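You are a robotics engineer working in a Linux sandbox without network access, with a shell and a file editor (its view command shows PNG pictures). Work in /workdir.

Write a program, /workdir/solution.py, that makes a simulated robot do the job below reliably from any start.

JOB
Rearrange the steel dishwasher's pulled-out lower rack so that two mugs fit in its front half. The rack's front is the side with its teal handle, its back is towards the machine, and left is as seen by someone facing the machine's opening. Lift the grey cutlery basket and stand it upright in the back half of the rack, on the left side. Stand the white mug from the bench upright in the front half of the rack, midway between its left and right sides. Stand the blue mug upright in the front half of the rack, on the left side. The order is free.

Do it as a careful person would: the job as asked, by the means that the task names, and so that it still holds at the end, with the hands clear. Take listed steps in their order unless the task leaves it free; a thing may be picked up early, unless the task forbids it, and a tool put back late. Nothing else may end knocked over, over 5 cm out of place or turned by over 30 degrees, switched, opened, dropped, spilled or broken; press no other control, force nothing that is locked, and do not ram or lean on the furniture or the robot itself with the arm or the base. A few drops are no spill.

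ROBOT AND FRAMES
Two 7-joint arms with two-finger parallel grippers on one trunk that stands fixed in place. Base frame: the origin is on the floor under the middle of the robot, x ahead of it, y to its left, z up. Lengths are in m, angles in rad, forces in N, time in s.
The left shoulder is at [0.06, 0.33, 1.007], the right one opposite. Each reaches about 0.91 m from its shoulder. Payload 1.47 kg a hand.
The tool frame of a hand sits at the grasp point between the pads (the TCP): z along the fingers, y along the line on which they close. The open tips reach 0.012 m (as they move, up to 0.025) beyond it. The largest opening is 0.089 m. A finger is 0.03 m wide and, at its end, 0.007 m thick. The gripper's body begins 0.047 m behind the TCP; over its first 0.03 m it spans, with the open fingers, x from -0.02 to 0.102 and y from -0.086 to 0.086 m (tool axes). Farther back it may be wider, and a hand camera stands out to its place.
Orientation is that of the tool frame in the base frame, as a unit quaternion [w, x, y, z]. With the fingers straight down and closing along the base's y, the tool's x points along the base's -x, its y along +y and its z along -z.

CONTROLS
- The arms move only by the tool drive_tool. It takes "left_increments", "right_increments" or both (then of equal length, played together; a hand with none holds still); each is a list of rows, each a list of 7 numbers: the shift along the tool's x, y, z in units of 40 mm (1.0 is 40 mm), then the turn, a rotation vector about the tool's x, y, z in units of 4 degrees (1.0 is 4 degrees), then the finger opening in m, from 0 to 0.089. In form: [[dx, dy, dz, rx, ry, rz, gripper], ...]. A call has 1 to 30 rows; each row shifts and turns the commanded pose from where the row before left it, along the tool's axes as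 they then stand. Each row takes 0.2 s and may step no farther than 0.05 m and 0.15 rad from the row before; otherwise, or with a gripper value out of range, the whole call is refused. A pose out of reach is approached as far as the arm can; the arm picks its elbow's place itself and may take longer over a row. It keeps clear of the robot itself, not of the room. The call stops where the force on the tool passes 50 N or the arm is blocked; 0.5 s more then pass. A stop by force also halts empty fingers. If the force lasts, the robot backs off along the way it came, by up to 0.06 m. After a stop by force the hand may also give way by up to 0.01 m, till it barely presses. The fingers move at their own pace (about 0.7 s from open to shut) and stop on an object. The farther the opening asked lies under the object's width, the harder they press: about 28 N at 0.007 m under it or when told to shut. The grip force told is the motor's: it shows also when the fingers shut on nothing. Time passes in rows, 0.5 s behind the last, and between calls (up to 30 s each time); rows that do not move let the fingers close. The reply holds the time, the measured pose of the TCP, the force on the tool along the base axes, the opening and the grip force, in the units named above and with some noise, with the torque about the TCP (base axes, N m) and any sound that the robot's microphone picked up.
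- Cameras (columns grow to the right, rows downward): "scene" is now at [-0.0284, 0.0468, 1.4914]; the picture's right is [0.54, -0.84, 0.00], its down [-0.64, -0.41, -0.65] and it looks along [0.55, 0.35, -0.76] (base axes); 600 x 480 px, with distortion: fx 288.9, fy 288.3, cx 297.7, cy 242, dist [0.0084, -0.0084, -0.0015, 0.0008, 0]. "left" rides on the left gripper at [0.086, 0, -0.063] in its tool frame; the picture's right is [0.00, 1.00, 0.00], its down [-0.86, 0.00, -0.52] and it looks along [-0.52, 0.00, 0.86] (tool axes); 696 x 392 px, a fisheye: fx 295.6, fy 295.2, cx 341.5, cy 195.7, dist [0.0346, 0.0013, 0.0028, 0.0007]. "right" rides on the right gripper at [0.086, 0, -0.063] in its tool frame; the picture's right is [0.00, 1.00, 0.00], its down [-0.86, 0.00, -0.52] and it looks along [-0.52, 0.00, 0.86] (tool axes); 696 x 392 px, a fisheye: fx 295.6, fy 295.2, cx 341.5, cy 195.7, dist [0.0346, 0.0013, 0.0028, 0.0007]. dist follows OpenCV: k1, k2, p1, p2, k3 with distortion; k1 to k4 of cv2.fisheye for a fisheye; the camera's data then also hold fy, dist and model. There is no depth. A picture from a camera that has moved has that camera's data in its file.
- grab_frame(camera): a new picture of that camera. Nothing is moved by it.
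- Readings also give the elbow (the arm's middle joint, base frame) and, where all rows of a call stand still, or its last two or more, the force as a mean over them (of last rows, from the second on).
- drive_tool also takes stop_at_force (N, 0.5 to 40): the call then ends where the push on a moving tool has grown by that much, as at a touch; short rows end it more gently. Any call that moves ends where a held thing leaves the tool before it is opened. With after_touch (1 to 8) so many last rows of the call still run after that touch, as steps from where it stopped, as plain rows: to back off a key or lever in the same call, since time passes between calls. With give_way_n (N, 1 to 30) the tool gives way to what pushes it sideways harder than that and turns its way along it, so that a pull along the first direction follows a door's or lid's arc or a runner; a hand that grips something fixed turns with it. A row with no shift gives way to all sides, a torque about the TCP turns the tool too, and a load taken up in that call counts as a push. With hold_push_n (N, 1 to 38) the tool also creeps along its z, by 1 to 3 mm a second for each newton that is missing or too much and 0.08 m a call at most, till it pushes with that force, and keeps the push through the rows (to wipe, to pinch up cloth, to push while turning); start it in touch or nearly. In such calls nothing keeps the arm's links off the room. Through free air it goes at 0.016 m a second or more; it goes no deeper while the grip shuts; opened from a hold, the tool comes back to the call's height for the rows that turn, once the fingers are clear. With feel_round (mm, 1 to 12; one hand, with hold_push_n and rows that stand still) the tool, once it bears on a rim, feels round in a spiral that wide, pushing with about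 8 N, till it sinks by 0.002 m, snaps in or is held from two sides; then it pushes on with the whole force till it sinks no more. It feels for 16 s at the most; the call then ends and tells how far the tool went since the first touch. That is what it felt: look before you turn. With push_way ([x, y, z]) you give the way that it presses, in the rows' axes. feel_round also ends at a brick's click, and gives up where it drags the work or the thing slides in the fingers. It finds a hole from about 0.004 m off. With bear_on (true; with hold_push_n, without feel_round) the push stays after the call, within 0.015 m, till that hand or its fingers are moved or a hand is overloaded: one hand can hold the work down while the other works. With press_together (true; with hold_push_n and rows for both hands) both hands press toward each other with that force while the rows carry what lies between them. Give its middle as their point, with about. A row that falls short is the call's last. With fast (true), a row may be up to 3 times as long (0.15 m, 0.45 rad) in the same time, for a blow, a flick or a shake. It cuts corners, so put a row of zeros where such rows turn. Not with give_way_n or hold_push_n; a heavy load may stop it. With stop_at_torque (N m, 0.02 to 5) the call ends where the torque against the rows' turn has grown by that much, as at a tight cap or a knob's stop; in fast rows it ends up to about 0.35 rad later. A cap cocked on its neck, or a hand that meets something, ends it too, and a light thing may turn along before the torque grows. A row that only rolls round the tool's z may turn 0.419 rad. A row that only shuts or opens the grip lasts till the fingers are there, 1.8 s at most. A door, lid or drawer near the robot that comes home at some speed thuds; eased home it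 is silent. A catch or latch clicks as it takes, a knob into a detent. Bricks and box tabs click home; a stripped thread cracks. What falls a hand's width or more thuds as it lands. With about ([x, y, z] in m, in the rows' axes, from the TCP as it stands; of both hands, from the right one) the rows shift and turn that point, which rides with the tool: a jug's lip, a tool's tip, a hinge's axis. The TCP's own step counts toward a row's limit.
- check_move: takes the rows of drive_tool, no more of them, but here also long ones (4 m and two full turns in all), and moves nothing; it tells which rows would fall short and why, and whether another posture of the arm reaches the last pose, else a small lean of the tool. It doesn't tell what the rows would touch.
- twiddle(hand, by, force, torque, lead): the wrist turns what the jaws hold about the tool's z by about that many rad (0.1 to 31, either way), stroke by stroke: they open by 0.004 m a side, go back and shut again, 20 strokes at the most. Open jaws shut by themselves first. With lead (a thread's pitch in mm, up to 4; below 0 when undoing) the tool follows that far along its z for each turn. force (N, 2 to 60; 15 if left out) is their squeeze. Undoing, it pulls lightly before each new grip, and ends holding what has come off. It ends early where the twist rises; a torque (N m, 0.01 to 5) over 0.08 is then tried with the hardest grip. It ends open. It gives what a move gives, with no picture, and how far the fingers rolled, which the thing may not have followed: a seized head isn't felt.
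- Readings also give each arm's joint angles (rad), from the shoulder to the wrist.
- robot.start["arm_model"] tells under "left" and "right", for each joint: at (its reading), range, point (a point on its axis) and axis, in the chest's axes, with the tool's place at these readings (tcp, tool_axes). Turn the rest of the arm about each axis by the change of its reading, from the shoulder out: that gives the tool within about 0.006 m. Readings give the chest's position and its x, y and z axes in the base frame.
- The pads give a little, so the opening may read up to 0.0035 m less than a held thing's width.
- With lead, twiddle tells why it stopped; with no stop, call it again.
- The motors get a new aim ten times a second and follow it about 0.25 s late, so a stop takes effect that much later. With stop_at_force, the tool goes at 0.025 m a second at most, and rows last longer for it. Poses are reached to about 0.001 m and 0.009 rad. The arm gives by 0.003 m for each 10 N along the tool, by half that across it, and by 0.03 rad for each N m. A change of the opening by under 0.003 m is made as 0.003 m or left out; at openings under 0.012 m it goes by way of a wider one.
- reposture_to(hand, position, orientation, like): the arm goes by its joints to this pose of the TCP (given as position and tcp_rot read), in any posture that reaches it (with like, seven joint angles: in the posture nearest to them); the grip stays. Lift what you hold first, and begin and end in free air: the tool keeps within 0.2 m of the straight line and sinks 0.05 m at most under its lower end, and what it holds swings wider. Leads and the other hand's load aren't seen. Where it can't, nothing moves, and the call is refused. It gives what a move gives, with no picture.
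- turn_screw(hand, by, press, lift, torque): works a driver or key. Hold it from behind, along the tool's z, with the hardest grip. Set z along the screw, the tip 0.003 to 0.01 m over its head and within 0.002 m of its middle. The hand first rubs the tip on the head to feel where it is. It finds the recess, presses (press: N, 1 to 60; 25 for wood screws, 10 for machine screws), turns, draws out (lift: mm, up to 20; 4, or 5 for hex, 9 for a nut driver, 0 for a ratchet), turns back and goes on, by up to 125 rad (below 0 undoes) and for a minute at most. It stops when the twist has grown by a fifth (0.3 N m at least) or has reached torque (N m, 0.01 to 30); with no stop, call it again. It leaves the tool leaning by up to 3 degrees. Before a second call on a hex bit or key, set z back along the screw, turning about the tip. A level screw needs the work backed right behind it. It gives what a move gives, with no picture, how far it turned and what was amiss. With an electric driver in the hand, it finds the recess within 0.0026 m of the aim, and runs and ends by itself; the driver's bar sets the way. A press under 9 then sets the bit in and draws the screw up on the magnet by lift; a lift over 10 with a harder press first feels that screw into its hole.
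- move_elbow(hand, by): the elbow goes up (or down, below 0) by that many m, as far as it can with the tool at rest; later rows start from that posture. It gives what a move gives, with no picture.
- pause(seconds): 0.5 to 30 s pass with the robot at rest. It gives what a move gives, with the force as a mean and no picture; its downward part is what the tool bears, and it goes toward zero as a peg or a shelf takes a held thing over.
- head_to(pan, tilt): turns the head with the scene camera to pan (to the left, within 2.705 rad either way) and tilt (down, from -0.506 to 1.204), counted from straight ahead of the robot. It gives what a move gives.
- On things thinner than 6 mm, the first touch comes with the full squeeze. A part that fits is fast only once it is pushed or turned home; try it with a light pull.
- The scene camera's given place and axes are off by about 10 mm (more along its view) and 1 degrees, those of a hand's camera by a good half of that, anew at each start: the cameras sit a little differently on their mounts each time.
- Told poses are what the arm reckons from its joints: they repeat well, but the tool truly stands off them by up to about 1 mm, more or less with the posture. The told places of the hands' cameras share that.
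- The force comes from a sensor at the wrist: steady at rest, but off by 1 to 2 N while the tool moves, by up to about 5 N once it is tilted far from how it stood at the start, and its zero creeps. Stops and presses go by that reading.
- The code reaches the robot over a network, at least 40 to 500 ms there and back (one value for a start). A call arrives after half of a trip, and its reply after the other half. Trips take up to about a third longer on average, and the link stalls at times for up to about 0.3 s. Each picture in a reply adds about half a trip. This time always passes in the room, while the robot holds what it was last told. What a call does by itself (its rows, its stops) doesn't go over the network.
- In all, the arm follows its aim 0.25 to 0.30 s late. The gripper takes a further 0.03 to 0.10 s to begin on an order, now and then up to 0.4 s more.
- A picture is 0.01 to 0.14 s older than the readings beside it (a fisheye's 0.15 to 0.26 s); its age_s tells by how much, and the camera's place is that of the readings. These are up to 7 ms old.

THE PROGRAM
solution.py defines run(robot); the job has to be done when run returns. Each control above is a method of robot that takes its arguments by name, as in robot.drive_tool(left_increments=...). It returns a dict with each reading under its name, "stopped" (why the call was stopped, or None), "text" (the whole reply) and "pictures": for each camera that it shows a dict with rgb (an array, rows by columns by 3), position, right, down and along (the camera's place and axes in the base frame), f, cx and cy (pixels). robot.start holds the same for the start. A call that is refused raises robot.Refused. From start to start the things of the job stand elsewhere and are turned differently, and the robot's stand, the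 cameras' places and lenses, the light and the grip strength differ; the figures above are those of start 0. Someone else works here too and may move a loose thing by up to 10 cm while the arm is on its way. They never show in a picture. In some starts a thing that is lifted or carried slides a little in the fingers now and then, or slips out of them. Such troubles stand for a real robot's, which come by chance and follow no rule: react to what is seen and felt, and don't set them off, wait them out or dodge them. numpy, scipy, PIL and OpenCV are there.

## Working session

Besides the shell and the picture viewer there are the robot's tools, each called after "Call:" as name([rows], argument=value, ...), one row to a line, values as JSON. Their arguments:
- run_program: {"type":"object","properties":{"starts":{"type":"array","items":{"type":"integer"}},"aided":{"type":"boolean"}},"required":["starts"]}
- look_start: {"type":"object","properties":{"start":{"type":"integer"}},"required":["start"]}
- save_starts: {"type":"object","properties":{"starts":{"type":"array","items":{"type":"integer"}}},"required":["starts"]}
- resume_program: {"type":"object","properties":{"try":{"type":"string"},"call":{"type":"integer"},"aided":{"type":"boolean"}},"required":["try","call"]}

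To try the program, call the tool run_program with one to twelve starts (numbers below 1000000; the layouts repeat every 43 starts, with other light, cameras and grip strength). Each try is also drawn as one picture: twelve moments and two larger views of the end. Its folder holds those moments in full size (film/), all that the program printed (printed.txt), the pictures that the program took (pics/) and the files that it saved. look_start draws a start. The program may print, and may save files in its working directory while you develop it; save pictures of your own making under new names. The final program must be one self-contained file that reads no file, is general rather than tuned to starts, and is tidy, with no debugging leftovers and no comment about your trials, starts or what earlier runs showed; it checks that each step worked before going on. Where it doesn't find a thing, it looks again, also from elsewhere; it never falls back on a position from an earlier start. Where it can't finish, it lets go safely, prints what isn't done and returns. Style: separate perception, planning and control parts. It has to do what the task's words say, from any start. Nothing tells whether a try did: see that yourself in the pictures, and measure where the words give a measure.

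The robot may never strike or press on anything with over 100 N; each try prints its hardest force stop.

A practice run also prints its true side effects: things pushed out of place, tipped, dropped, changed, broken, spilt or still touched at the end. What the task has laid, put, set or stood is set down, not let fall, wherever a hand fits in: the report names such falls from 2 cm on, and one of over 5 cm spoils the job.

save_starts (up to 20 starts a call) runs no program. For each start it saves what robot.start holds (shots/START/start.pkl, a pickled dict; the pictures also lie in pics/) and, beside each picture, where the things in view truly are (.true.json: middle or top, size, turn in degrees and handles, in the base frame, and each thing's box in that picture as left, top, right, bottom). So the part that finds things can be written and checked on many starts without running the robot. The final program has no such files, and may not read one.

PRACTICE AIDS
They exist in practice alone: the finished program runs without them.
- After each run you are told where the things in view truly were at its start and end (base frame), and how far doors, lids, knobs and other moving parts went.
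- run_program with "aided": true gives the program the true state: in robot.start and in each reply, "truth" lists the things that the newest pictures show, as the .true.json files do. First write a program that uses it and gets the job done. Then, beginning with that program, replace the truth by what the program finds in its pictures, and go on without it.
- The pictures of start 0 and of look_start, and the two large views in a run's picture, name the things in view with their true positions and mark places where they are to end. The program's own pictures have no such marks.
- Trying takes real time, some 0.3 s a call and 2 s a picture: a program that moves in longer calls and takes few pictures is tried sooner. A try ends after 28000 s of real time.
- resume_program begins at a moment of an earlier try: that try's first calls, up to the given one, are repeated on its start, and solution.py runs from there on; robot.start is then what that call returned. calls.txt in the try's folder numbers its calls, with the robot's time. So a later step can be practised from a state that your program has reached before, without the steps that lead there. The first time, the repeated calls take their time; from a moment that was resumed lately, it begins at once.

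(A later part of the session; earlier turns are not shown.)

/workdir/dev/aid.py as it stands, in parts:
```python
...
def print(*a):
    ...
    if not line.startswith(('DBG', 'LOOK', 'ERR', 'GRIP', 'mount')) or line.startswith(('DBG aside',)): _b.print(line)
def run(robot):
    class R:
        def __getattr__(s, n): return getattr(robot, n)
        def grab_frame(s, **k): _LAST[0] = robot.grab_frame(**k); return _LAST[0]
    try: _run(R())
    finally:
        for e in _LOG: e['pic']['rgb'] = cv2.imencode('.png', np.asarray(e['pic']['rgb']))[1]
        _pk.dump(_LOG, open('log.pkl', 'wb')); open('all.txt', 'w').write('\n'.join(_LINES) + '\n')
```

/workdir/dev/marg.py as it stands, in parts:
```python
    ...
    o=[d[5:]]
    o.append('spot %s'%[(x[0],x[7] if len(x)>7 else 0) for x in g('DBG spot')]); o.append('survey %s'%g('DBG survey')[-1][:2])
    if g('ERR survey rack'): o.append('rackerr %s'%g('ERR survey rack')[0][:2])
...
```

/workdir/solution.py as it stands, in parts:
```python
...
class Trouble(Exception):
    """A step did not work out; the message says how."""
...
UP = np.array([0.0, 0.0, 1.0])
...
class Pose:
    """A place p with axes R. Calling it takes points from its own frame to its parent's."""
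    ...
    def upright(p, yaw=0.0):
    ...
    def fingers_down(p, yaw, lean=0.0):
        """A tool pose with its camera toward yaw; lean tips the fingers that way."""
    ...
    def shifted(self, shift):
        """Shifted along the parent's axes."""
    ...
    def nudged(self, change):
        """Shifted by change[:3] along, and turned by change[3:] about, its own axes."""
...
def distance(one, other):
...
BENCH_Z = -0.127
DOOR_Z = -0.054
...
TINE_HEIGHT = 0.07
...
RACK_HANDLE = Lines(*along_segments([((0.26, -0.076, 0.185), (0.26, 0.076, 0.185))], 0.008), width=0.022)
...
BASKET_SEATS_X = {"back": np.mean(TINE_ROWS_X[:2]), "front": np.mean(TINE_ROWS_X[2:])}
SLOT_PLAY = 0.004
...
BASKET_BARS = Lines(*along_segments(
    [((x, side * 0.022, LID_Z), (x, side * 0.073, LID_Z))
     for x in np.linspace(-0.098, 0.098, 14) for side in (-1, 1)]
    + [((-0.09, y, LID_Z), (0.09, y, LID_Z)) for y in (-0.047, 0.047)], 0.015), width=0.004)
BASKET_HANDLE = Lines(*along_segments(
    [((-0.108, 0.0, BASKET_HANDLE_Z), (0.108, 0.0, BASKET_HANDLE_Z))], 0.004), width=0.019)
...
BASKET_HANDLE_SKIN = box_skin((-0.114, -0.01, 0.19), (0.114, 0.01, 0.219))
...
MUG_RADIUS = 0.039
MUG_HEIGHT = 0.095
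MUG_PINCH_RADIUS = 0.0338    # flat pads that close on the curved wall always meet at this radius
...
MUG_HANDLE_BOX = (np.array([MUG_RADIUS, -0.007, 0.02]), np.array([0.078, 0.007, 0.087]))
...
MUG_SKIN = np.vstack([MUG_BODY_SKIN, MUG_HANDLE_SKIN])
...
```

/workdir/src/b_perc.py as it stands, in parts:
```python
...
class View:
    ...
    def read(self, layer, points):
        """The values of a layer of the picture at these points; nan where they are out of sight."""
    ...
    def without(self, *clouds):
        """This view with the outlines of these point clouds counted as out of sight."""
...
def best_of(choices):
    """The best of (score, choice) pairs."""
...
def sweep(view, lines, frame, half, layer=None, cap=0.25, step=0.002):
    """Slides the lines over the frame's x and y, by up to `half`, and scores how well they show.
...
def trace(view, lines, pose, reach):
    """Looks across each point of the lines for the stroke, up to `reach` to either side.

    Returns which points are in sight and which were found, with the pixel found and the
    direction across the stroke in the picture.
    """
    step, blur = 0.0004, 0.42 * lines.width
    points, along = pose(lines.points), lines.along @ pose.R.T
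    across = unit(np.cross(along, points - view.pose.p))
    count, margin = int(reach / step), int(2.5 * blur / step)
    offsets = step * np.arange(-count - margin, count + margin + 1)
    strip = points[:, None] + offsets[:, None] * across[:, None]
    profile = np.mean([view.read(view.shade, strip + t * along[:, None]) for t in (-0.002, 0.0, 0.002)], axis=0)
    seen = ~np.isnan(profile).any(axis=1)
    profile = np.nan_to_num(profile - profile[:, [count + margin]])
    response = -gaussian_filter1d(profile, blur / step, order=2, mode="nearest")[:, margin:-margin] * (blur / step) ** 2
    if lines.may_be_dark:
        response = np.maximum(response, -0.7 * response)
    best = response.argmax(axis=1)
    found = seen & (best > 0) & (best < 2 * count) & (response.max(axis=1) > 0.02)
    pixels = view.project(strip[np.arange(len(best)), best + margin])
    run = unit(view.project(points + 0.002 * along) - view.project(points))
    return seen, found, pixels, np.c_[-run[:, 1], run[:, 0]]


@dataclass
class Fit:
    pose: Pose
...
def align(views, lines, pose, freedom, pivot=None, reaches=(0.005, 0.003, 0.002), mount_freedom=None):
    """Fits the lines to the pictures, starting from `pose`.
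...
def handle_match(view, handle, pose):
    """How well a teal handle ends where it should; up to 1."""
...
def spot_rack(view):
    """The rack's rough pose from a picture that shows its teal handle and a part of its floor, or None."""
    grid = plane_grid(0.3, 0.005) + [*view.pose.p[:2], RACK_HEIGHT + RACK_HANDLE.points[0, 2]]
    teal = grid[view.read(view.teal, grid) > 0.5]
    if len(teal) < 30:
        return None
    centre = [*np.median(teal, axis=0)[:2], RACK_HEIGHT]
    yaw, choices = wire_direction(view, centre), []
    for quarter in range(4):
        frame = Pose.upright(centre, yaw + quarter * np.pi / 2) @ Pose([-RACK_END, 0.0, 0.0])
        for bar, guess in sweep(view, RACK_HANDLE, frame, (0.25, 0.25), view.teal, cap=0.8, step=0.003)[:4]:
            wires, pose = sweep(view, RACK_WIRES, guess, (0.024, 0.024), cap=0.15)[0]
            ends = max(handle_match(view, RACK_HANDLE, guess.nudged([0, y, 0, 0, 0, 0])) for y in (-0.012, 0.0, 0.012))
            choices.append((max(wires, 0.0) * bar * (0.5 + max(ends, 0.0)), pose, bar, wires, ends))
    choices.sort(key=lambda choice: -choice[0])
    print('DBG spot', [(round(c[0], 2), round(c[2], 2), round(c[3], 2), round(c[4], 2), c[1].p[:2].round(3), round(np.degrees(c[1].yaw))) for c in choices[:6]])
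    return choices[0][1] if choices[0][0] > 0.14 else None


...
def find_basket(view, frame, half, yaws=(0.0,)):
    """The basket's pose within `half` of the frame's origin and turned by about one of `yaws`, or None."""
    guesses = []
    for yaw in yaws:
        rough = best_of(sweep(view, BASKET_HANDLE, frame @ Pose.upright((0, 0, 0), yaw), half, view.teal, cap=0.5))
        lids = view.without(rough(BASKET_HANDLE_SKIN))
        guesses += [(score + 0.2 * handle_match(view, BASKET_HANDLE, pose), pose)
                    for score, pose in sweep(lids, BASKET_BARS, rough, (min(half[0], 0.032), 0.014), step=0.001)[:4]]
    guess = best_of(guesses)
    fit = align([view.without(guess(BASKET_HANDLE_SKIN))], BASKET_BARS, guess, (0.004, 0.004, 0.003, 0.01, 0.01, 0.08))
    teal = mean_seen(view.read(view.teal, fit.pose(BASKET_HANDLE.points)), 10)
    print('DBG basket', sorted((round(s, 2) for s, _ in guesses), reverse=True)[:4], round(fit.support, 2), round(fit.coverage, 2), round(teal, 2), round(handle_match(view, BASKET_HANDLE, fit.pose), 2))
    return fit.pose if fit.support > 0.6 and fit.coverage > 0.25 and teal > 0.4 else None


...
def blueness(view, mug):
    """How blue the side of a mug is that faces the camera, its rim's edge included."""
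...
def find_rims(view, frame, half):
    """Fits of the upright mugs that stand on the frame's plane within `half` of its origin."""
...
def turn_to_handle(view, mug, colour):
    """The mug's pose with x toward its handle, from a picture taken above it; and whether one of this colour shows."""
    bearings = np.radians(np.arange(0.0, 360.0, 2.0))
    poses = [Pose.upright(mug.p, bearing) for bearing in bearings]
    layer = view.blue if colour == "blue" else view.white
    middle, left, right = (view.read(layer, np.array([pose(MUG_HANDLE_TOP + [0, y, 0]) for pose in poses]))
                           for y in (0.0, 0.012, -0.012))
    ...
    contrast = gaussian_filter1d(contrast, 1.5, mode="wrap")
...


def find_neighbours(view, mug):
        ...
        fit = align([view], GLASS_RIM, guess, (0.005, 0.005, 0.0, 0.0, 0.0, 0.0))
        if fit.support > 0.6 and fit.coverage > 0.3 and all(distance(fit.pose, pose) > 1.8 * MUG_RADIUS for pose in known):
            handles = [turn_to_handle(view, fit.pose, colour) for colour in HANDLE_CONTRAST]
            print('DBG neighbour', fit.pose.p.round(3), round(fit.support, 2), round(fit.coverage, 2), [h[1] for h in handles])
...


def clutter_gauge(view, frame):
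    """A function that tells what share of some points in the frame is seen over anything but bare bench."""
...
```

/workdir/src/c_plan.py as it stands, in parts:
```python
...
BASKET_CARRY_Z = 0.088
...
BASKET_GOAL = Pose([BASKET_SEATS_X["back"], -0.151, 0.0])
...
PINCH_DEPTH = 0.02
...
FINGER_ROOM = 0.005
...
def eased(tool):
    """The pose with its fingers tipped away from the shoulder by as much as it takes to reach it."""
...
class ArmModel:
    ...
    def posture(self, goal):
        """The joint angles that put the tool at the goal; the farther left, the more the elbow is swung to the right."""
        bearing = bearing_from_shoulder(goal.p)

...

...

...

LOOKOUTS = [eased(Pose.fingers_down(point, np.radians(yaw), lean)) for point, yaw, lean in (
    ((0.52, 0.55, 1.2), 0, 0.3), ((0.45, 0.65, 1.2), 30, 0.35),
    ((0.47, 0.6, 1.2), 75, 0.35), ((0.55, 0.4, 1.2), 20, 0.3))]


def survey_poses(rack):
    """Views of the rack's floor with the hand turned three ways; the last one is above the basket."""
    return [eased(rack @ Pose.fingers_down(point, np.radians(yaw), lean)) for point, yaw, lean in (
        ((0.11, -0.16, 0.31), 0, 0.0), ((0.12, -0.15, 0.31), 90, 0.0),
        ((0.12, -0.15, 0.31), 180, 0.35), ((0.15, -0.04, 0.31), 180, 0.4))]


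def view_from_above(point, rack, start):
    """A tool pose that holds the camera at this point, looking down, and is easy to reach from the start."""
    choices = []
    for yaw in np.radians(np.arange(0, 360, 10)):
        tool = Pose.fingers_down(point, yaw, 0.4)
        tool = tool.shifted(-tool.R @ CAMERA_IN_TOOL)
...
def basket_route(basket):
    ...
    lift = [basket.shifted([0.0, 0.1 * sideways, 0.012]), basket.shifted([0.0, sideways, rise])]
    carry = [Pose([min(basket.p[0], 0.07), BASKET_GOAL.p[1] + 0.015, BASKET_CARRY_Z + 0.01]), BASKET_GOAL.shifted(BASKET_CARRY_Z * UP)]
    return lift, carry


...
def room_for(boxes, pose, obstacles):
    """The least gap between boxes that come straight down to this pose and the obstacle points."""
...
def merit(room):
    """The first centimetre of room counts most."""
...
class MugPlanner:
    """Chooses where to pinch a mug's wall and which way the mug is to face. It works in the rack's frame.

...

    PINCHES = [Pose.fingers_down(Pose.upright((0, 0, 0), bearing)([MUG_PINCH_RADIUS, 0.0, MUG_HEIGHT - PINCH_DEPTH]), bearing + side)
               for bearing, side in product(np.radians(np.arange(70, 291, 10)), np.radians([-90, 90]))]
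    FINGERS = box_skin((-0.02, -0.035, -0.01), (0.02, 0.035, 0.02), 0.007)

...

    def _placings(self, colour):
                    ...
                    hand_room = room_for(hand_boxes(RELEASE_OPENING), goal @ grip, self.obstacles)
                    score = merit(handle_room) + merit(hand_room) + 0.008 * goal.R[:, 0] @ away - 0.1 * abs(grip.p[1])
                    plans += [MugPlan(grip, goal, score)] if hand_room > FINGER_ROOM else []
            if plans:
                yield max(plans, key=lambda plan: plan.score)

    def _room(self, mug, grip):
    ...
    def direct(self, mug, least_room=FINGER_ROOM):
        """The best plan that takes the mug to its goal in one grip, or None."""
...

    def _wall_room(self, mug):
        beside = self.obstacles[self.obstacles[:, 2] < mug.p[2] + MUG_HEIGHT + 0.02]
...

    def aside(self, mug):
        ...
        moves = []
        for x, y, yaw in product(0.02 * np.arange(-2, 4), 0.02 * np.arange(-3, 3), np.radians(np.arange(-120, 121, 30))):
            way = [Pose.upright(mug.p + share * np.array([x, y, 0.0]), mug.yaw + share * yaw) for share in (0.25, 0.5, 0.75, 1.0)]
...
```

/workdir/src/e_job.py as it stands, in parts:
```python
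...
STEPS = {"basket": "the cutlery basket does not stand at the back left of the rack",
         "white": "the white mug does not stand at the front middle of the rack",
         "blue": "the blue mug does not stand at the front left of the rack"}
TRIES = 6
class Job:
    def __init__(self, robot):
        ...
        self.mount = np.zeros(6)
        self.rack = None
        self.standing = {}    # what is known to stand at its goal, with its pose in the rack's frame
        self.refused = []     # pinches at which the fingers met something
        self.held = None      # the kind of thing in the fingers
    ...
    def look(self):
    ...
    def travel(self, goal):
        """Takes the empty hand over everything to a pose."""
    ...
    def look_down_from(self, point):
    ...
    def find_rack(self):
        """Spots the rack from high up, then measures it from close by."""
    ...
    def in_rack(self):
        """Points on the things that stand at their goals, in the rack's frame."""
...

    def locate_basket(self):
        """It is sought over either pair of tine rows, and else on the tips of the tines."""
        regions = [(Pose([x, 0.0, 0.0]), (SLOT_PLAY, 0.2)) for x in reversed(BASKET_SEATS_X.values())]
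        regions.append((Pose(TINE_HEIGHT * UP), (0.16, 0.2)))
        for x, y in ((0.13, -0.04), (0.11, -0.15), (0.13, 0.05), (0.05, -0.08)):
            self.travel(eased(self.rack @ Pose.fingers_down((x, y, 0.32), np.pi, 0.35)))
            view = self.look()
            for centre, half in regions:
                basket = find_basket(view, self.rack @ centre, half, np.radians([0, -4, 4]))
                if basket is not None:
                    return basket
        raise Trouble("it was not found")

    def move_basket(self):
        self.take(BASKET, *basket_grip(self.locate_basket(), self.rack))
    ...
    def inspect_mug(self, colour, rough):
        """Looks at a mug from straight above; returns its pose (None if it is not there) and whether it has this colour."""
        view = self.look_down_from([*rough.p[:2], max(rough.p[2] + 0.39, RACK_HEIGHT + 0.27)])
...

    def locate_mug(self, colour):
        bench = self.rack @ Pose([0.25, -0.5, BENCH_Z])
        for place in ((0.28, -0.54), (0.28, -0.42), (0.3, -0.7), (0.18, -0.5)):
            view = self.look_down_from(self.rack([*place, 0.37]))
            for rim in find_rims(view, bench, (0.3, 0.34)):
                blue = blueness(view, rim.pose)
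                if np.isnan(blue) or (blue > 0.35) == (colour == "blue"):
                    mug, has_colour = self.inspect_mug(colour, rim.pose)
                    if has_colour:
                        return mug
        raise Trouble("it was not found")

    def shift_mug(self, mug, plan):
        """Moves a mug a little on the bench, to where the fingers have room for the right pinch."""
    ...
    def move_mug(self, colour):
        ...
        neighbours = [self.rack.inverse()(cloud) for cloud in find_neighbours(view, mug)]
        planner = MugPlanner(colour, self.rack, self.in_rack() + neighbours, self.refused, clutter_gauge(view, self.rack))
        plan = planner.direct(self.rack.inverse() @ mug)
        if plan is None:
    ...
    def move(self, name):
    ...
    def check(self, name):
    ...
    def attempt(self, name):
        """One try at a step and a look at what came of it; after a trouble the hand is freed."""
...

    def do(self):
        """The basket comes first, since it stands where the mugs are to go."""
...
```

```bash
cd /workdir && python3 - <<'E'
p='src/e_job.py'; s=open(p).read()
a=s.index('    def locate_mug(self, colour):'); b=s.index('    def shift_mug')
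s=s[:a]+'''    def locate_mug(self, colour):
        for place, regions in MUG_SEARCHES:
            view = self.look_down_from(self.rack([*place, 0.37]))
            for rim in (rim for centre, half in regions for rim in find_rims(view, self.rack @ centre, half)):
                blue = blueness(view, rim.pose)
                if np.isnan(blue) or (blue > 0.35) == (colour == "blue"):
                    mug, has_colour = self.inspect_mug(colour, rim.pose)
                    if has_colour:
                        return mug
        raise Trouble("it was not found")

'''+s[b:]
a=s.index('    def locate_basket(self):'); b=s.index('    def move_basket')
s=s[:a]+'''    def locate_basket(self):
        for place, regions in BASKET_SEARCHES:
            self.travel(eased(self.rack @ Pose.fingers_down((*place, 0.32), np.pi, 0.35)))
            view = self.look()
            for centre, half in regions:
                basket = find_basket(view, self.rack @ centre, half, np.radians([0, -4, 4]))
                if basket is not None:
                    return basket
        raise Trouble("it was not found")

'''+s[b:]
a=s.index('    def do(self):'); b=s.index('def run(robot)')
s=s[:a]+'''    def next_step(self):
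        """The basket comes first, since it stands where the mugs are to go; the mugs take turns of two tries."""
        waiting = [name for name in STEPS if name not in self.standing]
        ready = [name for name in (["basket"] if "basket" in waiting else waiting) if self.tries[name] < TRIES]
        return min(ready, key=lambda name: self.tries[name] // 2, default=None)

    def do(self):
        self.find_rack()
        for name in iter(self.next_step, None):
            self.tries[name] += 1
            self.attempt(name)
            if len(self.standing) == len(STEPS):
                for other in STEPS:
                    if other != name:
                        self.check(other)


'''+s[b:]
s=s.replace('''        self.rack = None
        self.standing = {} ''','''        self.rack = None
        self.tries = dict.fromkeys(STEPS, 0)
        self.standing = {} ''')
s=s.replace('''        """Looks at a mug from straight above; returns its pose (None if it is not there) and whether it has this colour."""''','''        """Looks from straight above; returns the mug's pose (None if it is gone) and whether it has this colour."""''')
s=s.replace('''        planner = MugPlanner(colour, self.rack, self.in_rack() + neighbours, self.refused, clutter_gauge(view, self.rack))
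''','''        clutter = clutter_gauge(view, self.rack)
        planner = MugPlanner(colour, self.rack, self.in_rack() + neighbours, self.refused, clutter)
''')
open(p,'w').write(s)

p='src/c_plan.py'; s=open(p).read()
a=s.index('LOOKOUTS = '); b=s.index('def survey_poses')
s=s[:a]+'''LOOKOUTS = [eased(Pose.fingers_down(point, np.radians(yaw), lean)) for point, yaw, lean in (
    ((0.52, 0.55, 1.2), 0, 0.3), ((0.45, 0.65, 1.2), 30, 0.35),
    ((0.47, 0.6, 1.2), 75, 0.35), ((0.55, 0.4, 1.2), 20, 0.3))]

# A search is a place to look from and the level regions (centre, half size) to scan, in the rack's frame.
# A basket that has slipped may rest on the tips of the tines, and a mug in the rack or on the door under it.
OVER_TINES = [(Pose([BASKET_SEATS_X[half], 0.0, 0.0]), (SLOT_PLAY, 0.2)) for half in ("front", "back")]
ON_TINES = [(Pose(TINE_HEIGHT * UP), (0.16, 0.2))]
ON_BENCH = [(Pose([0.25, -0.5, BENCH_Z]), (0.3, 0.34))]
IN_RACK = [(Pose([0.11, 0.0, z]), (0.12, 0.23)) for z in (0.0, DOOR_Z)]
BASKET_SEARCHES = [(place, OVER_TINES + ON_TINES)
                   for place in ((0.13, -0.04), (0.11, -0.15), (0.13, 0.05), (0.05, -0.08))]
MUG_SEARCHES = ([(place, ON_BENCH) for place in ((0.28, -0.54), (0.28, -0.42), (0.3, -0.7), (0.18, -0.5))]
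                + [(place, IN_RACK) for place in ((0.16, -0.15), (0.16, 0.0))])


'''+s[b:]
s=s.replace('''    carry = [Pose([min(basket.p[0], 0.07), BASKET_GOAL.p[1] + 0.015, BASKET_CARRY_Z + 0.01]), BASKET_GOAL.shifted(BASKET_CARRY_Z * UP)]
    return lift, carry
''','''    corner = Pose([min(basket.p[0], 0.07), BASKET_GOAL.p[1] + 0.015, BASKET_CARRY_Z + 0.01])
    return lift, [corner, BASKET_GOAL.shifted(BASKET_CARRY_Z * UP)]
''')
s=s.replace('''        """The joint angles that put the tool at the goal; the farther left, the more the elbow is swung to the right."""''','''        """The joint angles that put the tool at the goal; the farther left, the more the elbow swings right."""''')
s=s.replace('''@dataclass
class MugPlan:''','''def wall_pinch(bearing, side):
    """The tool on a mug's wall, one finger inside and one outside, in the mug's frame."""
    place = Pose.upright((0, 0, 0), bearing)([MUG_PINCH_RADIUS, 0.0, MUG_HEIGHT - PINCH_DEPTH])
    return Pose.fingers_down(place, bearing + side * np.pi / 2)


@dataclass
class MugPlan:''')
a=s.index('    PINCHES = '); b=s.index('    FINGERS = ')
s=s[:a]+'''    PINCHES = [wall_pinch(bearing, side) for bearing, side in product(np.radians(np.arange(70, 291, 10)), (-1, 1))]
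'''+s[b:]
s=s.replace('''                    score = merit(handle_room) + merit(hand_room) + 0.008 * goal.R[:, 0] @ away - 0.1 * abs(grip.p[1])
                    plans += [MugPlan(grip, goal, score)] if hand_room > FINGER_ROOM else []
''','''                    if hand_room > FINGER_ROOM:
                        liking = 0.008 * goal.R[:, 0] @ away - 0.1 * abs(grip.p[1])
                        plans.append(MugPlan(grip, goal, merit(handle_room) + merit(hand_room) + liking))
''')
a=s.index('    def _wall_room')
s=s[:a]+'''    def _mug_room(self, mug):
        """The gaps round a mug's wall and round its handle."""
        beside = self.obstacles[self.obstacles[:, 2] < mug.p[2] + MUG_HEIGHT + 0.02]
        wall_room = np.linalg.norm((beside - mug.p)[:, :2], axis=1).min() - MUG_RADIUS
        return np.array([wall_room, room_for([MUG_HANDLE_BOX], mug, self.obstacles)])

    def _short_moves(self, mug):
        """Ways of shifting and turning a mug a little, the shortest and clearest first."""
        moves = []
        for x, y, yaw in product(0.02 * np.arange(-2, 4), 0.02 * np.arange(-3, 3), np.radians(np.arange(-120, 121, 30))):
            way = [Pose.upright(mug.p + share * np.array([x, y, 0.0]), mug.yaw + share * yaw)
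                   for share in (0.25, 0.5, 0.75, 1.0)]
            clutter = self.clutter(np.vstack([pose(MUG_SKIN) for pose in way]))
            moves.append((clutter + np.hypot(x, y) + 0.02 * abs(yaw), way))
        return sorted(moves, key=lambda move: move[0])

    def aside(self, mug):
        """A short move on the bench after which there is a direct plan, or None."""
        grips = [grip for grip in self.PINCHES if self._room(mug, grip) > FINGER_ROOM]
        needed = np.minimum(self._mug_room(mug), 2 * FINGER_ROOM) - 0.001
        for cost, way in self._short_moves(mug) if grips else ():
            if all((self._mug_room(pose) > needed).all() for pose in way) and self.direct(way[-1], 3 * FINGER_ROOM):
                rooms = [min(self._room(pose, grip) for pose in [mug, *way]) for grip in grips]
                if max(rooms) > FINGER_ROOM:
                    return MugPlan(grips[np.argmax(rooms)], way[-1], -cost)
        return None


'''
s=s.replace('''        for x, y, yaw in product(0.02 * np.arange(-2, 4), 0.02 * np.arange(-3, 3), np.radians(np.arange(-120, 121, 30))):''','''        for x, y, yaw in product(0.02 * np.arange(-2, 4), 0.02 * np.arange(-3, 3), np.pi / 6 * np.arange(-4, 5)):''')
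open(p,'w').write(s)

p='src/b_perc.py'; s=open(p).read()
s=s.replace('''            ends = max(handle_match(view, RACK_HANDLE, guess.nudged([0, y, 0, 0, 0, 0])) for y in (-0.012, 0.0, 0.012))
            choices.append((max(wires, 0.0) * bar * (0.5 + max(ends, 0.0)), pose, bar, wires, ends))
    choices.sort(key=lambda choice: -choice[0])
    print('DBG spot', [(round(c[0], 2), round(c[2], 2), round(c[3], 2), round(c[4], 2), c[1].p[:2].round(3), round(np.degrees(c[1].yaw))) for c in choices[:6]])
    return choices[0][1] if choices[0][0] > 0.14 else None
''','''            ends = max(handle_match(view, RACK_HANDLE, guess @ Pose([0.0, y, 0.0])) for y in (-0.012, 0.0, 0.012))
            choices.append((max(wires, 0.0) * bar * (0.5 + max(ends, 0.0)), pose))
    score, pose = max(choices, key=lambda choice: choice[0])
    print('DBG spot', round(score, 2), round(max([s for s, p in choices if distance(p, pose) > 0.05] or [0]), 2))
    return pose if score > 0.14 else None
''')
s=s.replace('''    response = -gaussian_filter1d(profile, blur / step, order=2, mode="nearest")[:, margin:-margin] * (blur / step) ** 2
''','''    curvature = gaussian_filter1d(profile, blur / step, order=2, mode="nearest")
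    response = -curvature[:, margin:-margin] * (blur / step) ** 2
''')
s=s.replace('''        guesses += [(score + 0.2 * handle_match(view, BASKET_HANDLE, pose), pose)
                    for score, pose in sweep(lids, BASKET_BARS, rough, (min(half[0], 0.032), 0.014), step=0.001)[:4]]
    guess = best_of(guesses)
    fit = align([view.without(guess(BASKET_HANDLE_SKIN))], BASKET_BARS, guess, (0.004, 0.004, 0.003, 0.01, 0.01, 0.08))
''','''        peaks = sweep(lids, BASKET_BARS, rough, (min(half[0], 0.032), 0.014), step=0.001)
        guesses += [(score + 0.2 * handle_match(view, BASKET_HANDLE, pose), pose) for score, pose in peaks[:4]]
    guess = best_of(guesses)
    lids = view.without(guess(BASKET_HANDLE_SKIN))
    fit = align([lids], BASKET_BARS, guess, (0.004, 0.004, 0.003, 0.01, 0.01, 0.08))
''')
s=s.replace('''    """The mug's pose with x toward its handle, from a picture taken above it; and whether one of this colour shows."""''','''    """From a picture taken above a mug: its pose with x toward its handle, and whether one of this colour shows."""''')
s=s.replace('''        if fit.support > 0.6 and fit.coverage > 0.3 and all(distance(fit.pose, pose) > 1.8 * MUG_RADIUS for pose in known):
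''','''        is_new = all(distance(fit.pose, pose) > 1.8 * MUG_RADIUS for pose in known)
        if is_new and fit.support > 0.6 and fit.coverage > 0.3:
''')
open(p,'w').write(s)
s=open('dev/marg.py').read().replace("(x[0],x[7] if len(x)>7 else 0)","(x[0],x[1])"); open('dev/marg.py','w').write(s)
E
cat > mk.sh <<'E'
#!/bin/bash
cd /workdir; if [ "$1" = final ]; then cat src/*.py | grep -v "print('DBG" > solution.py; else cat src/*.py dev/aid.py $@ > solution.py; fi; python3 -c "import ast;ast.parse(open('solution.py').read())"; wc -l solution.py
E
./mk.sh final; awk 'length>119{print FILENAME": "FNR": "length}' solution.py; python3 -m pyflakes solution.py 2>&1 | head; python3 - <<'E'
import re,ast
s=open('/workdir/solution.py').read(); t=ast.parse(s)
names=set()
for n in ast.walk(t):
    if isinstance(n,(ast.FunctionDef,ast.ClassDef)): names.add(n.name)
    if isinstance(n,ast.Assign):
        for x in n.targets:
            for y in ast.walk(x):
                if isinstance(y,ast.Name): names.add(y.id)
                if isinstance(y,ast.Attribute): names.add(y.attr)
print([n for n in names if len(re.findall(r'\b'+n+r'\b',s))<2])
E
python3 dev/fake.py 0 17 24 29 31| cut -c1-330
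```

```text
1278 solution.py
python3.13: No module named pyflakes
['__call__', '__matmul__']
0 start 0.002 esc 0.016 rep 146 dev 0.017 tilt 0.02 sink 0.003 miss 0.000 neck 0.27 lim 0.63 [(0.029, 'reposture<roll_and_go<travel<look_down_from'), (0.029, 'reposture<roll_and_go<travel<look_down_from')] ['DBG aside [0. 0. 0.] -29.999999999999986 -0.010471975511965976']
17 start -0.010 esc 0.005 rep 134 dev 0.016 tilt 0.01 sink 0.003 miss 0.000 neck 0.29 lim 0.70 [(0.033, 'reposture<carry<move_basket<attempt'), (0.033, 'reposture<carry<move_basket<attempt')] ['DBG aside [0. 0. 0.] -29.999999999999986 -0.010471975511965976']
24 start 0.030 esc 0.030 rep 151 dev 0.019 tilt 0.03 sink 0.004 miss 0.000 neck 0.27 lim 0.49 [(0.051, 'reposture<carry<move_basket<attempt'), (0.054, 'feel<lower<move_basket<attempt')] ['DBG aside [ 0.   -0.02  0.  ] 29.999999999999996 -0.030471975511965975']
29 start -0.012 esc 0.015 rep 150 dev 0.003 tilt 0.01 sink 0.005 miss 0.000 neck 0.25 lim 0.46 [(0.021, 'reposture<carry<move_basket<attempt'), (0.022, 'reposture<carry<move_basket<attempt')] ['DBG aside [0. 0. 0.] -30.00000000000001 -0.010471975511965976']
31 start 0.042 esc 0.072 rep 146 dev 0.006 tilt 0.02 sink 0.005 miss 0.000 neck 0.14 lim 0.07 [(0.083, 'reposture<roll_and_go<travel<take'), (0.093, 'reposture<roll_and_go<travel<take')] []
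```

```bash
cd /workdir && ls && cat mk.sh && wc -l solution.py && ls src dev
```

```text
dev
fk.sh
mk.sh
pics
runs
shots
solution.py
src
start0
v
#!/bin/bash
cd /workdir; if [ "$1" = final ]; then cat src/*.py | grep -v "print('DBG" > solution.py; else cat src/*.py dev/aid.py $@ > solution.py; fi; python3 -c "import ast;ast.parse(open('solution.py').read())"; wc -l solution.py
1278 solution.py
dev:
aid.py
base.py
bench.py
cam.py
corr0.npy
e1.py
e2.py
e20.py
e3.py
e4.py
e5.py
e6.py
e7.py
e8.py
fake.py
kin.py
load.py
marg.py
mont.py
moved.py
room.py
summ.py
t1.py
t10.py
t11.py
t12.py
t13.py
t14.py
t15.py
t16.py
t17.py
t18.py
t19.py
t2.py
t20.py
t21.py
t22.py
t23.py
t24.py
t25.py
t26.py
t27.py
t28.py
t29.py
t3.py
t30.py
t31.py
t4.py
t5.py
t6.py
t7.py
t8.py
t9.py
x1.npy

src:
a_head.py
b_perc.py
c_plan.py
d_ctrl.py
e_job.py
```

```bash
cd /workdir && sed -n 1,420p solution.py
```

```text
"""Moves the cutlery basket to the back of the dishwasher's lower rack and stands two mugs in front.

The left hand does the work and all the close looking; the right one is parked out of its way.
The parts below are: geometry, shapes of the things, perception, planning, control and the job.
"""
from copy import copy
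from dataclasses import dataclass
from itertools import product
from typing import Callable

import cv2
import numpy as np
from scipy.ndimage import gaussian_filter1d, maximum_filter
from scipy.optimize import least_squares
from scipy.spatial.transform import Rotation


class Trouble(Exception):
    """A step did not work out; the message says how."""


# ======================================================================================
# Geometry
# ======================================================================================

UP = np.array([0.0, 0.0, 1.0])


def unit(vectors):
    return vectors / (np.linalg.norm(vectors, axis=-1, keepdims=True) + 1e-12)


def wrap(angle):
    return (angle + np.pi) % (2 * np.pi) - np.pi


def turn(rotation_vector):
    return Rotation.from_rotvec(rotation_vector).as_matrix()


def turn_vector(matrix):
    return Rotation.from_matrix(matrix).as_rotvec()


class Pose:
    """A place p with axes R. Calling it takes points from its own frame to its parent's."""

    def __init__(self, p=(0.0, 0.0, 0.0), R=None):
        self.p = np.array(p, float)
        self.R = np.eye(3) if R is None else np.array(R, float)

    @staticmethod
    def upright(p, yaw=0.0):
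        return Pose(p, turn(yaw * UP))

    @staticmethod
    def fingers_down(p, yaw, lean=0.0):
        """A tool pose with its camera toward yaw; lean tips the fingers that way."""
        return Pose(p, turn(yaw * UP) @ np.diag([1.0, -1.0, -1.0]) @ turn([0.0, lean, 0.0]))

    def __call__(self, points):
        return np.asarray(points, float) @ self.R.T + self.p

    def __matmul__(self, other):
        return Pose(self(other.p), self.R @ other.R)

    def inverse(self):
        return Pose(-self.p @ self.R, self.R.T)

    def shifted(self, shift):
        """Shifted along the parent's axes."""
        return Pose(self.p + shift, self.R)

    def nudged(self, change):
        """Shifted by change[:3] along, and turned by change[3:] about, its own axes."""
        return self @ Pose(change[:3], turn(change[3:]))

    @property
    def yaw(self):
        return np.arctan2(self.R[1, 0], self.R[0, 0])

    @property
    def tilt(self):
        return np.arccos(np.clip(self.R[2, 2], -1.0, 1.0))


def distance(one, other):
    return np.linalg.norm(one.p - other.p)


def between(start, goal, share):
    return Pose(start.p + share * (goal.p - start.p), start.R @ turn(share * turn_vector(start.R.T @ goal.R)))


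def in_steps(start, path, shift, spin):
    """Poses along the path from the start on, no more than this shift and this spin apart."""
    for goal in path:
        count = 1 + int(max(distance(start, goal) / shift, np.linalg.norm(turn_vector(start.R.T @ goal.R)) / spin))
        yield from (between(start, goal, share) for share in np.arange(1, count + 1) / count)
        start = goal


def along_segments(segments, spacing):
    """Points along straight segments, and the direction at each."""
    points, directions = [], []
    for start, end in np.array(segments, float):
        count = max(2, int(round(np.linalg.norm(end - start) / spacing)) + 1)
        points.append(np.linspace(start, end, count))
        directions.append(np.tile(unit(end - start), (count, 1)))
    return np.vstack(points), np.vstack(directions)


def circle(radius, height, count=36):
    angles = np.linspace(0.0, 2 * np.pi, count, endpoint=False)
    return np.c_[radius * np.cos(angles), radius * np.sin(angles), np.full(count, height)]


def box_skin(low, high, spacing=0.012):
    """Points all over the faces of a box."""
    axes = [np.linspace(a, b, max(2, int((b - a) / spacing) + 2)) for a, b in zip(low, high)]
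    grid = np.stack(np.meshgrid(*axes), -1).reshape(-1, 3)
    return grid[(np.isclose(grid, low) | np.isclose(grid, high)).any(axis=1)]


def gap_to_boxes(points, boxes):
    """The least distance from any point to any box (low, high); below 0 if one lies inside."""
    gap = np.inf
    for low, high in boxes:
        beyond = np.maximum(low - points, points - high)
        distance = np.linalg.norm(np.maximum(beyond, 0.0), axis=1) + np.minimum(beyond.max(axis=1), 0.0)
        gap = min(gap, distance.min(initial=np.inf))
    return gap


# ======================================================================================
# Shapes of the things
# ======================================================================================

@dataclass
class Lines:
    """Thin strokes by which a thing is known in a picture."""
    points: np.ndarray
    along: np.ndarray
    width: float
    may_be_dark: bool = False


# The rack's frame lies in the middle of its floor: x toward its front, y to the right as seen
# by someone facing the machine, z up.
RACK_HEIGHT = 0.837
BENCH_Z = -0.127
DOOR_Z = -0.054
TINE_ROWS_X = (-0.146, -0.0553, 0.0553, 0.146)
TINE_HEIGHT = 0.07
CROSS_WIRES_X = TINE_ROWS_X + (-0.2145, -0.185, -0.015, 0.015, 0.185, 0.2145)
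LONG_WIRES_Y = (-0.235, -0.195, -0.078, 0.0, 0.109, 0.195, 0.235)
RAILS_Z = (0.0715, 0.131)
RACK_SIDE = 0.2565
RACK_END = 0.254
RACK_WIRES = Lines(*along_segments(
    [((x, -0.22, -0.002), (x, 0.22, -0.002)) for x in CROSS_WIRES_X]
    + [((-0.2, y, -0.002), (0.2, y, -0.002)) for y in LONG_WIRES_Y]
    + [((-0.19, y, z), (0.19, y, z)) for y in (-RACK_SIDE, RACK_SIDE) for z in RAILS_Z], 0.015),
    width=0.0035, may_be_dark=True)
RACK_HANDLE = Lines(*along_segments([((0.26, -0.076, 0.185), (0.26, 0.076, 0.185))], 0.008), width=0.022)


def rack_skin():
    """Points on what stands up from the rack's floor, and on the door's side beneath it."""
    outline = [(RACK_END, -0.21), (RACK_END, 0.21), (0.21, RACK_SIDE), (-RACK_END, RACK_SIDE),
               (-RACK_END, -RACK_SIDE), (0.21, -RACK_SIDE), (RACK_END, -0.21)]
    walls = [((*a, z), (*b, z)) for a, b in zip(outline, outline[1:]) for z in (0.03, 0.1, *RAILS_Z)]
    tines = [((x, y, 0.0), (x, y - 0.014, TINE_HEIGHT))
             for x in TINE_ROWS_X for y in 0.218 - 0.0302 * np.arange(15)]
    door = [((-0.22, y, z), (0.4, y, z)) for y in (-0.3, 0.3) for z in (-0.06, -0.035)]
    wheels = [((-0.22, y, 0.0), (0.22, y, 0.0)) for y in (-0.275, 0.275)]
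    return np.vstack([along_segments(walls + tines + door + wheels, 0.008)[0],
                      box_skin((0.25, -0.085, 0.16), (0.272, 0.085, 0.205))])


RACK_SKIN = rack_skin()

# The basket's frame lies in the middle of its foot, with x along its handle. Two slots across
# its underside take a pair of tine rows, so it reaches the rack's floor only at two values of x.
BASKET_SEATS_X = {"back": np.mean(TINE_ROWS_X[:2]), "front": np.mean(TINE_ROWS_X[2:])}
SLOT_PLAY = 0.004
LID_Z = 0.129
BASKET_HANDLE_Z = 0.212
BASKET_BARS = Lines(*along_segments(
    [((x, side * 0.022, LID_Z), (x, side * 0.073, LID_Z))
     for x in np.linspace(-0.098, 0.098, 14) for side in (-1, 1)]
    + [((-0.09, y, LID_Z), (0.09, y, LID_Z)) for y in (-0.047, 0.047)], 0.015), width=0.004)
BASKET_HANDLE = Lines(*along_segments(
    [((-0.108, 0.0, BASKET_HANDLE_Z), (0.108, 0.0, BASKET_HANDLE_Z))], 0.004), width=0.019)
BASKET_BODY_SKIN = box_skin((-0.114, -0.09, 0.0), (0.114, 0.09, LID_Z + 0.003))
BASKET_HANDLE_SKIN = box_skin((-0.114, -0.01, 0.19), (0.114, 0.01, 0.219))

# A mug's frame lies in the middle of its foot, with x toward its handle.
MUG_RADIUS = 0.039
MUG_HEIGHT = 0.095
MUG_PINCH_RADIUS = 0.0338    # flat pads that close on the curved wall always meet at this radius
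MUG_RIM = Lines(circle(0.0375, MUG_HEIGHT + 0.0035, 48), np.cross(UP, circle(1.0, 0.0, 48)), width=0.0035)
GLASS_RIM = Lines(circle(0.039, 0.092, 48), MUG_RIM.along, width=0.003, may_be_dark=True)
MUG_HANDLE_TOP = np.array([[0.045, 0, 0.084], [0.051, 0, 0.085], [0.057, 0, 0.083],
                           [0.063, 0, 0.079], [0.069, 0, 0.072]])
MUG_HANDLE_BOX = (np.array([MUG_RADIUS, -0.007, 0.02]), np.array([0.078, 0.007, 0.087]))
MUG_BODY_SKIN = np.vstack([circle(MUG_RADIUS, z) for z in np.linspace(0.0, MUG_HEIGHT, 8)])
MUG_HANDLE_SKIN = box_skin(*MUG_HANDLE_BOX)
MUG_SKIN = np.vstack([MUG_BODY_SKIN, MUG_HANDLE_SKIN])

# The arm and its hand.
SHOULDER = np.array([0.06, 0.33, 1.007])
WRIST_BEHIND_TOOL = 0.247
WRIST_OFFSET = 0.076
ARM_REACH = (0.152, 0.628)
FULL_OPENING = 0.089
CAMERA_IN_TOOL = np.array([0.086, 0.0, -0.063])


def finger_boxes(opening):
    """Boxes round the two fingers and their links, in the tool's frame."""
    tip = 0.025 - 0.013 * (opening / FULL_OPENING) ** 2
    boxes = []
    for half_width, thickness, back, front in ((0.015, 0.012, tip - 0.035, tip),
                                               (0.02, 0.025, -0.047, tip - 0.035),
                                               (0.02, 0.042, -0.08, -0.047)):
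        for side in (-1, 1):
            inner, outer = sorted((side * opening / 2, side * (opening / 2 + thickness)))
            boxes.append((np.array([-half_width, inner, back]), np.array([half_width, outer, front])))
    return boxes


def hand_boxes(opening):
    """The fingers, the camera and the gripper's round body."""
    body = [(np.array([-x, -y, -0.3]), np.array([x, y, -0.083]))
            for x, y in ((0.05, 0.017), (0.032, 0.034), (0.012, 0.049))]
    return finger_boxes(opening) + body + [(np.array([-0.02, -0.04, -0.1]), np.array([0.102, 0.04, -0.047]))]


# ======================================================================================
# Perception
# ======================================================================================

class View:
    """A picture of a hand's fisheye camera. `mount` corrects where the camera sits on the hand."""

    def __init__(self, picture, mount=np.zeros(6)):
        axes = np.array([picture["right"], picture["down"], picture["along"]], float).T
        self.told = Pose(picture["position"], Rotation.from_matrix(axes).as_matrix())
        self.pose = self.told.nudged(mount)
        self.focal = np.array([picture["f"], picture.get("fy", picture["f"])])
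        self.centre = np.array([picture["cx"], picture["cy"]])
        self.distortion = np.array(picture["dist"], float)
        rgb = cv2.GaussianBlur(np.asarray(picture["rgb"], np.float32), (0, 0), 0.6)
        red, green, blue = np.moveaxis(rgb, -1, 0)
        level, least = rgb.max(axis=-1) + 12.0, rgb.min(axis=-1)
        self.shade = np.log(rgb.mean(axis=-1) + 15.0)
        self.white = 0.5 * np.log((least + 15.0) / (265.0 - least))    # keeps its contrast in glare
        self.teal = np.clip((np.minimum(green, blue) - red - 0.7 * abs(green - blue)) / level * 6 - 0.1, 0, 1)
        self.blue = np.clip((blue - np.maximum(red, green)) / level * 5 - 0.7, 0, 1)
        self.colourful = (level - 12.0 - least) / level
        self.open = np.zeros(self.shade.shape, np.float32)
        self.open[2:-2, 2:-2] = 1.0
        rows, columns = np.indices(self.shade.shape)
        self.open *= np.hypot(columns - self.centre[0], rows - self.centre[1]) < 0.475 * rgb.shape[1]

    def project(self, points, pose=None):
        pose = pose or self.pose
        x, y, z = np.moveaxis((points - pose.p) @ pose.R, -1, 0)
        radius = np.hypot(x, y) + 1e-12
        angle = np.arctan2(radius, z)
        scale = angle * np.polyval([*self.distortion[3::-1], 1.0], angle ** 2) / radius
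        return np.stack([x * scale, y * scale], -1) * self.focal + self.centre

    def read(self, layer, points):
        """The values of a layer of the picture at these points; nan where they are out of sight."""
        pixels = self.project(points).astype(np.float32)
        flat = pixels.reshape(len(pixels), -1, 2)
        values, seen = (cv2.remap(image, flat, None, cv2.INTER_LINEAR) for image in (layer, self.open))
        return np.where(seen > 0.99, values, np.nan).reshape(pixels.shape[:-1])

    def without(self, *clouds):
        """This view with the outlines of these point clouds counted as out of sight."""
        other = copy(self)
        other.open = self.open.copy()
        for cloud in clouds:
            outline = cv2.convexHull(self.project(cloud).astype(np.int32))
            cv2.fillConvexPoly(other.open, outline, 0.0)
            cv2.polylines(other.open, [outline], True, 0.0, 5)
        return other

    def taken_from(self, pose):
        other = copy(self)
        other.pose = pose
        return other


def hand_view(picture, tool, opening, mount=np.zeros(6)):
    """The view of a hand's camera, less what the fingers hide."""
    return View(picture, mount).without(*(tool(box_skin(*box)) for box in finger_boxes(opening)))


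def mean_seen(values, least=1):
    seen = values[~np.isnan(values)]
    return seen.mean() if len(seen) >= least else np.nan


def best_of(choices):
    """The best of (score, choice) pairs."""
    return max(choices, key=lambda choice: choice[0])[1]


def sweep(view, lines, frame, half, layer=None, cap=0.25, step=0.002):
    """Slides the lines over the frame's x and y, by up to `half`, and scores how well they show.

    Returns the local bests as (score, pose), the best first.
    """
    layer = view.shade if layer is None else layer
    gap = 1.15 * lines.width
    span = (np.array(half) / step).astype(int)
    pad = np.ceil((abs(lines.points[:, :2]).max(axis=0) + gap) / step).astype(int) + 1
    xs, ys = (step * np.arange(-n, n + 1) for n in span + pad)
    total = np.zeros(2 * span + 1, np.float32)

    def window(plane, point):
        i, j = np.round(point[:2] / step).astype(int) + pad
        return plane[i:i + total.shape[0], j:j + total.shape[1]]

    def ridge(plane, point, offset):
        return window(plane, point) - (window(plane, point + offset) + window(plane, point - offset)) / 2

    for z in np.unique(lines.points[:, 2]):
        plane = view.read(layer, frame(np.stack(np.meshgrid(xs, ys, [z], indexing="ij"), -1)[:, :, 0]))
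        level = lines.points[:, 2] == z
        for point, along in zip(lines.points[level], lines.along[level]):
            across = ridge(plane, point, gap * np.cross(UP, along))
            if lines.may_be_dark:
                across = np.maximum(across, -0.7 * across)
            evidence = np.clip(across, -cap / 2, cap)
            if layer is view.shade:
                evidence -= np.minimum(abs(ridge(plane, point, gap * along)), cap)
            total += np.nan_to_num(evidence)
    total /= cap * len(lines.points)
    peaks = np.argwhere(total == maximum_filter(total, 7))
    peaks = peaks[np.argsort(-total[tuple(peaks.T)])[:12]]
    return [(total[tuple(at)], frame @ Pose([*((at - span) * step), 0.0])) for at in peaks]


def trace(view, lines, pose, reach):
    """Looks across each point of the lines for the stroke, up to `reach` to either side.

    Returns which points are in sight and which were found, with the pixel found and the
    direction across the stroke in the picture.
    """
    step, blur = 0.0004, 0.42 * lines.width
    points, along = pose(lines.points), lines.along @ pose.R.T
    across = unit(np.cross(along, points - view.pose.p))
    count, margin = int(reach / step), int(2.5 * blur / step)
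    offsets = step * np.arange(-count - margin, count + margin + 1)
    strip = points[:, None] + offsets[:, None] * across[:, None]
    profile = np.mean([view.read(view.shade, strip + t * along[:, None]) for t in (-0.002, 0.0, 0.002)], axis=0)
    seen = ~np.isnan(profile).any(axis=1)
    profile = np.nan_to_num(profile - profile[:, [count + margin]])
    curvature = gaussian_filter1d(profile, blur / step, order=2, mode="nearest")
    response = -curvature[:, margin:-margin] * (blur / step) ** 2
    if lines.may_be_dark:
        response = np.maximum(response, -0.7 * response)
    best = response.argmax(axis=1)
    found = seen & (best > 0) & (best < 2 * count) & (response.max(axis=1) > 0.02)
    pixels = view.project(strip[np.arange(len(best)), best + margin])
    run = unit(view.project(points + 0.002 * along) - view.project(points))
    return seen, found, pixels, np.c_[-run[:, 1], run[:, 0]]


@dataclass
class Fit:
    pose: Pose
    support: float
    coverage: float
    mount: np.ndarray


def align(views, lines, pose, freedom, pivot=None, reaches=(0.005, 0.003, 0.002), mount_freedom=None):
    """Fits the lines to the pictures, starting from `pose`.

    `freedom` tells how far the thing may be off along and about the axes of `pivot` (by default
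    its own). With `mount_freedom`, the camera's seat on the hand is fitted too.
    """
    pivot = pivot or pose
    local = pivot.inverse() @ pose
    scale = np.r_[freedom, np.zeros(6) if mount_freedom is None else mount_freedom]
    free = scale > 0

    def state(x):
        change = np.zeros(12)
        change[free] = x * scale[free]
        cameras = [view.pose if mount_freedom is None else view.told.nudged(change[6:]) for view in views]
        return pivot.nudged(change[:6]) @ local, cameras, change[6:]

    def misses(x, traces):
        """How far, in mm, each stroke found lies from where it is expected."""
        now, cameras, _ = state(x)
        parts = []
        for view, camera, (_, found, pixels, across) in zip(views, cameras, traces):
            points = now(lines.points[found])
            error = ((view.project(points, camera) - pixels[found]) * across[found]).sum(axis=1)
            parts.append(1000 * error * np.linalg.norm(points - camera.p, axis=1) / view.focal[0])
        return np.concatenate(parts)

    x, cameras = np.zeros(free.sum()), [view.pose for view in views]
    for reach in reaches:
        traces = [trace(view.taken_from(camera), lines, pose, reach) for view, camera in zip(views, cameras)]
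        x = least_squares(lambda x: np.r_[misses(x, traces), 0.3 * x], x, loss="cauchy", f_scale=200 * reach + 0.2).x
        pose, cameras, mount = state(x)
    seen = sum(in_sight.sum() for in_sight, *_ in traces)
    hits = (abs(misses(x, traces)) < 1.0).sum()
    return Fit(pose, hits / max(seen, 1), seen / len(views) / len(lines.points), mount)


LEVEL_FREEDOM = (0.01, 0.01, 0.0, 0.0, 0.0, 0.03)
```

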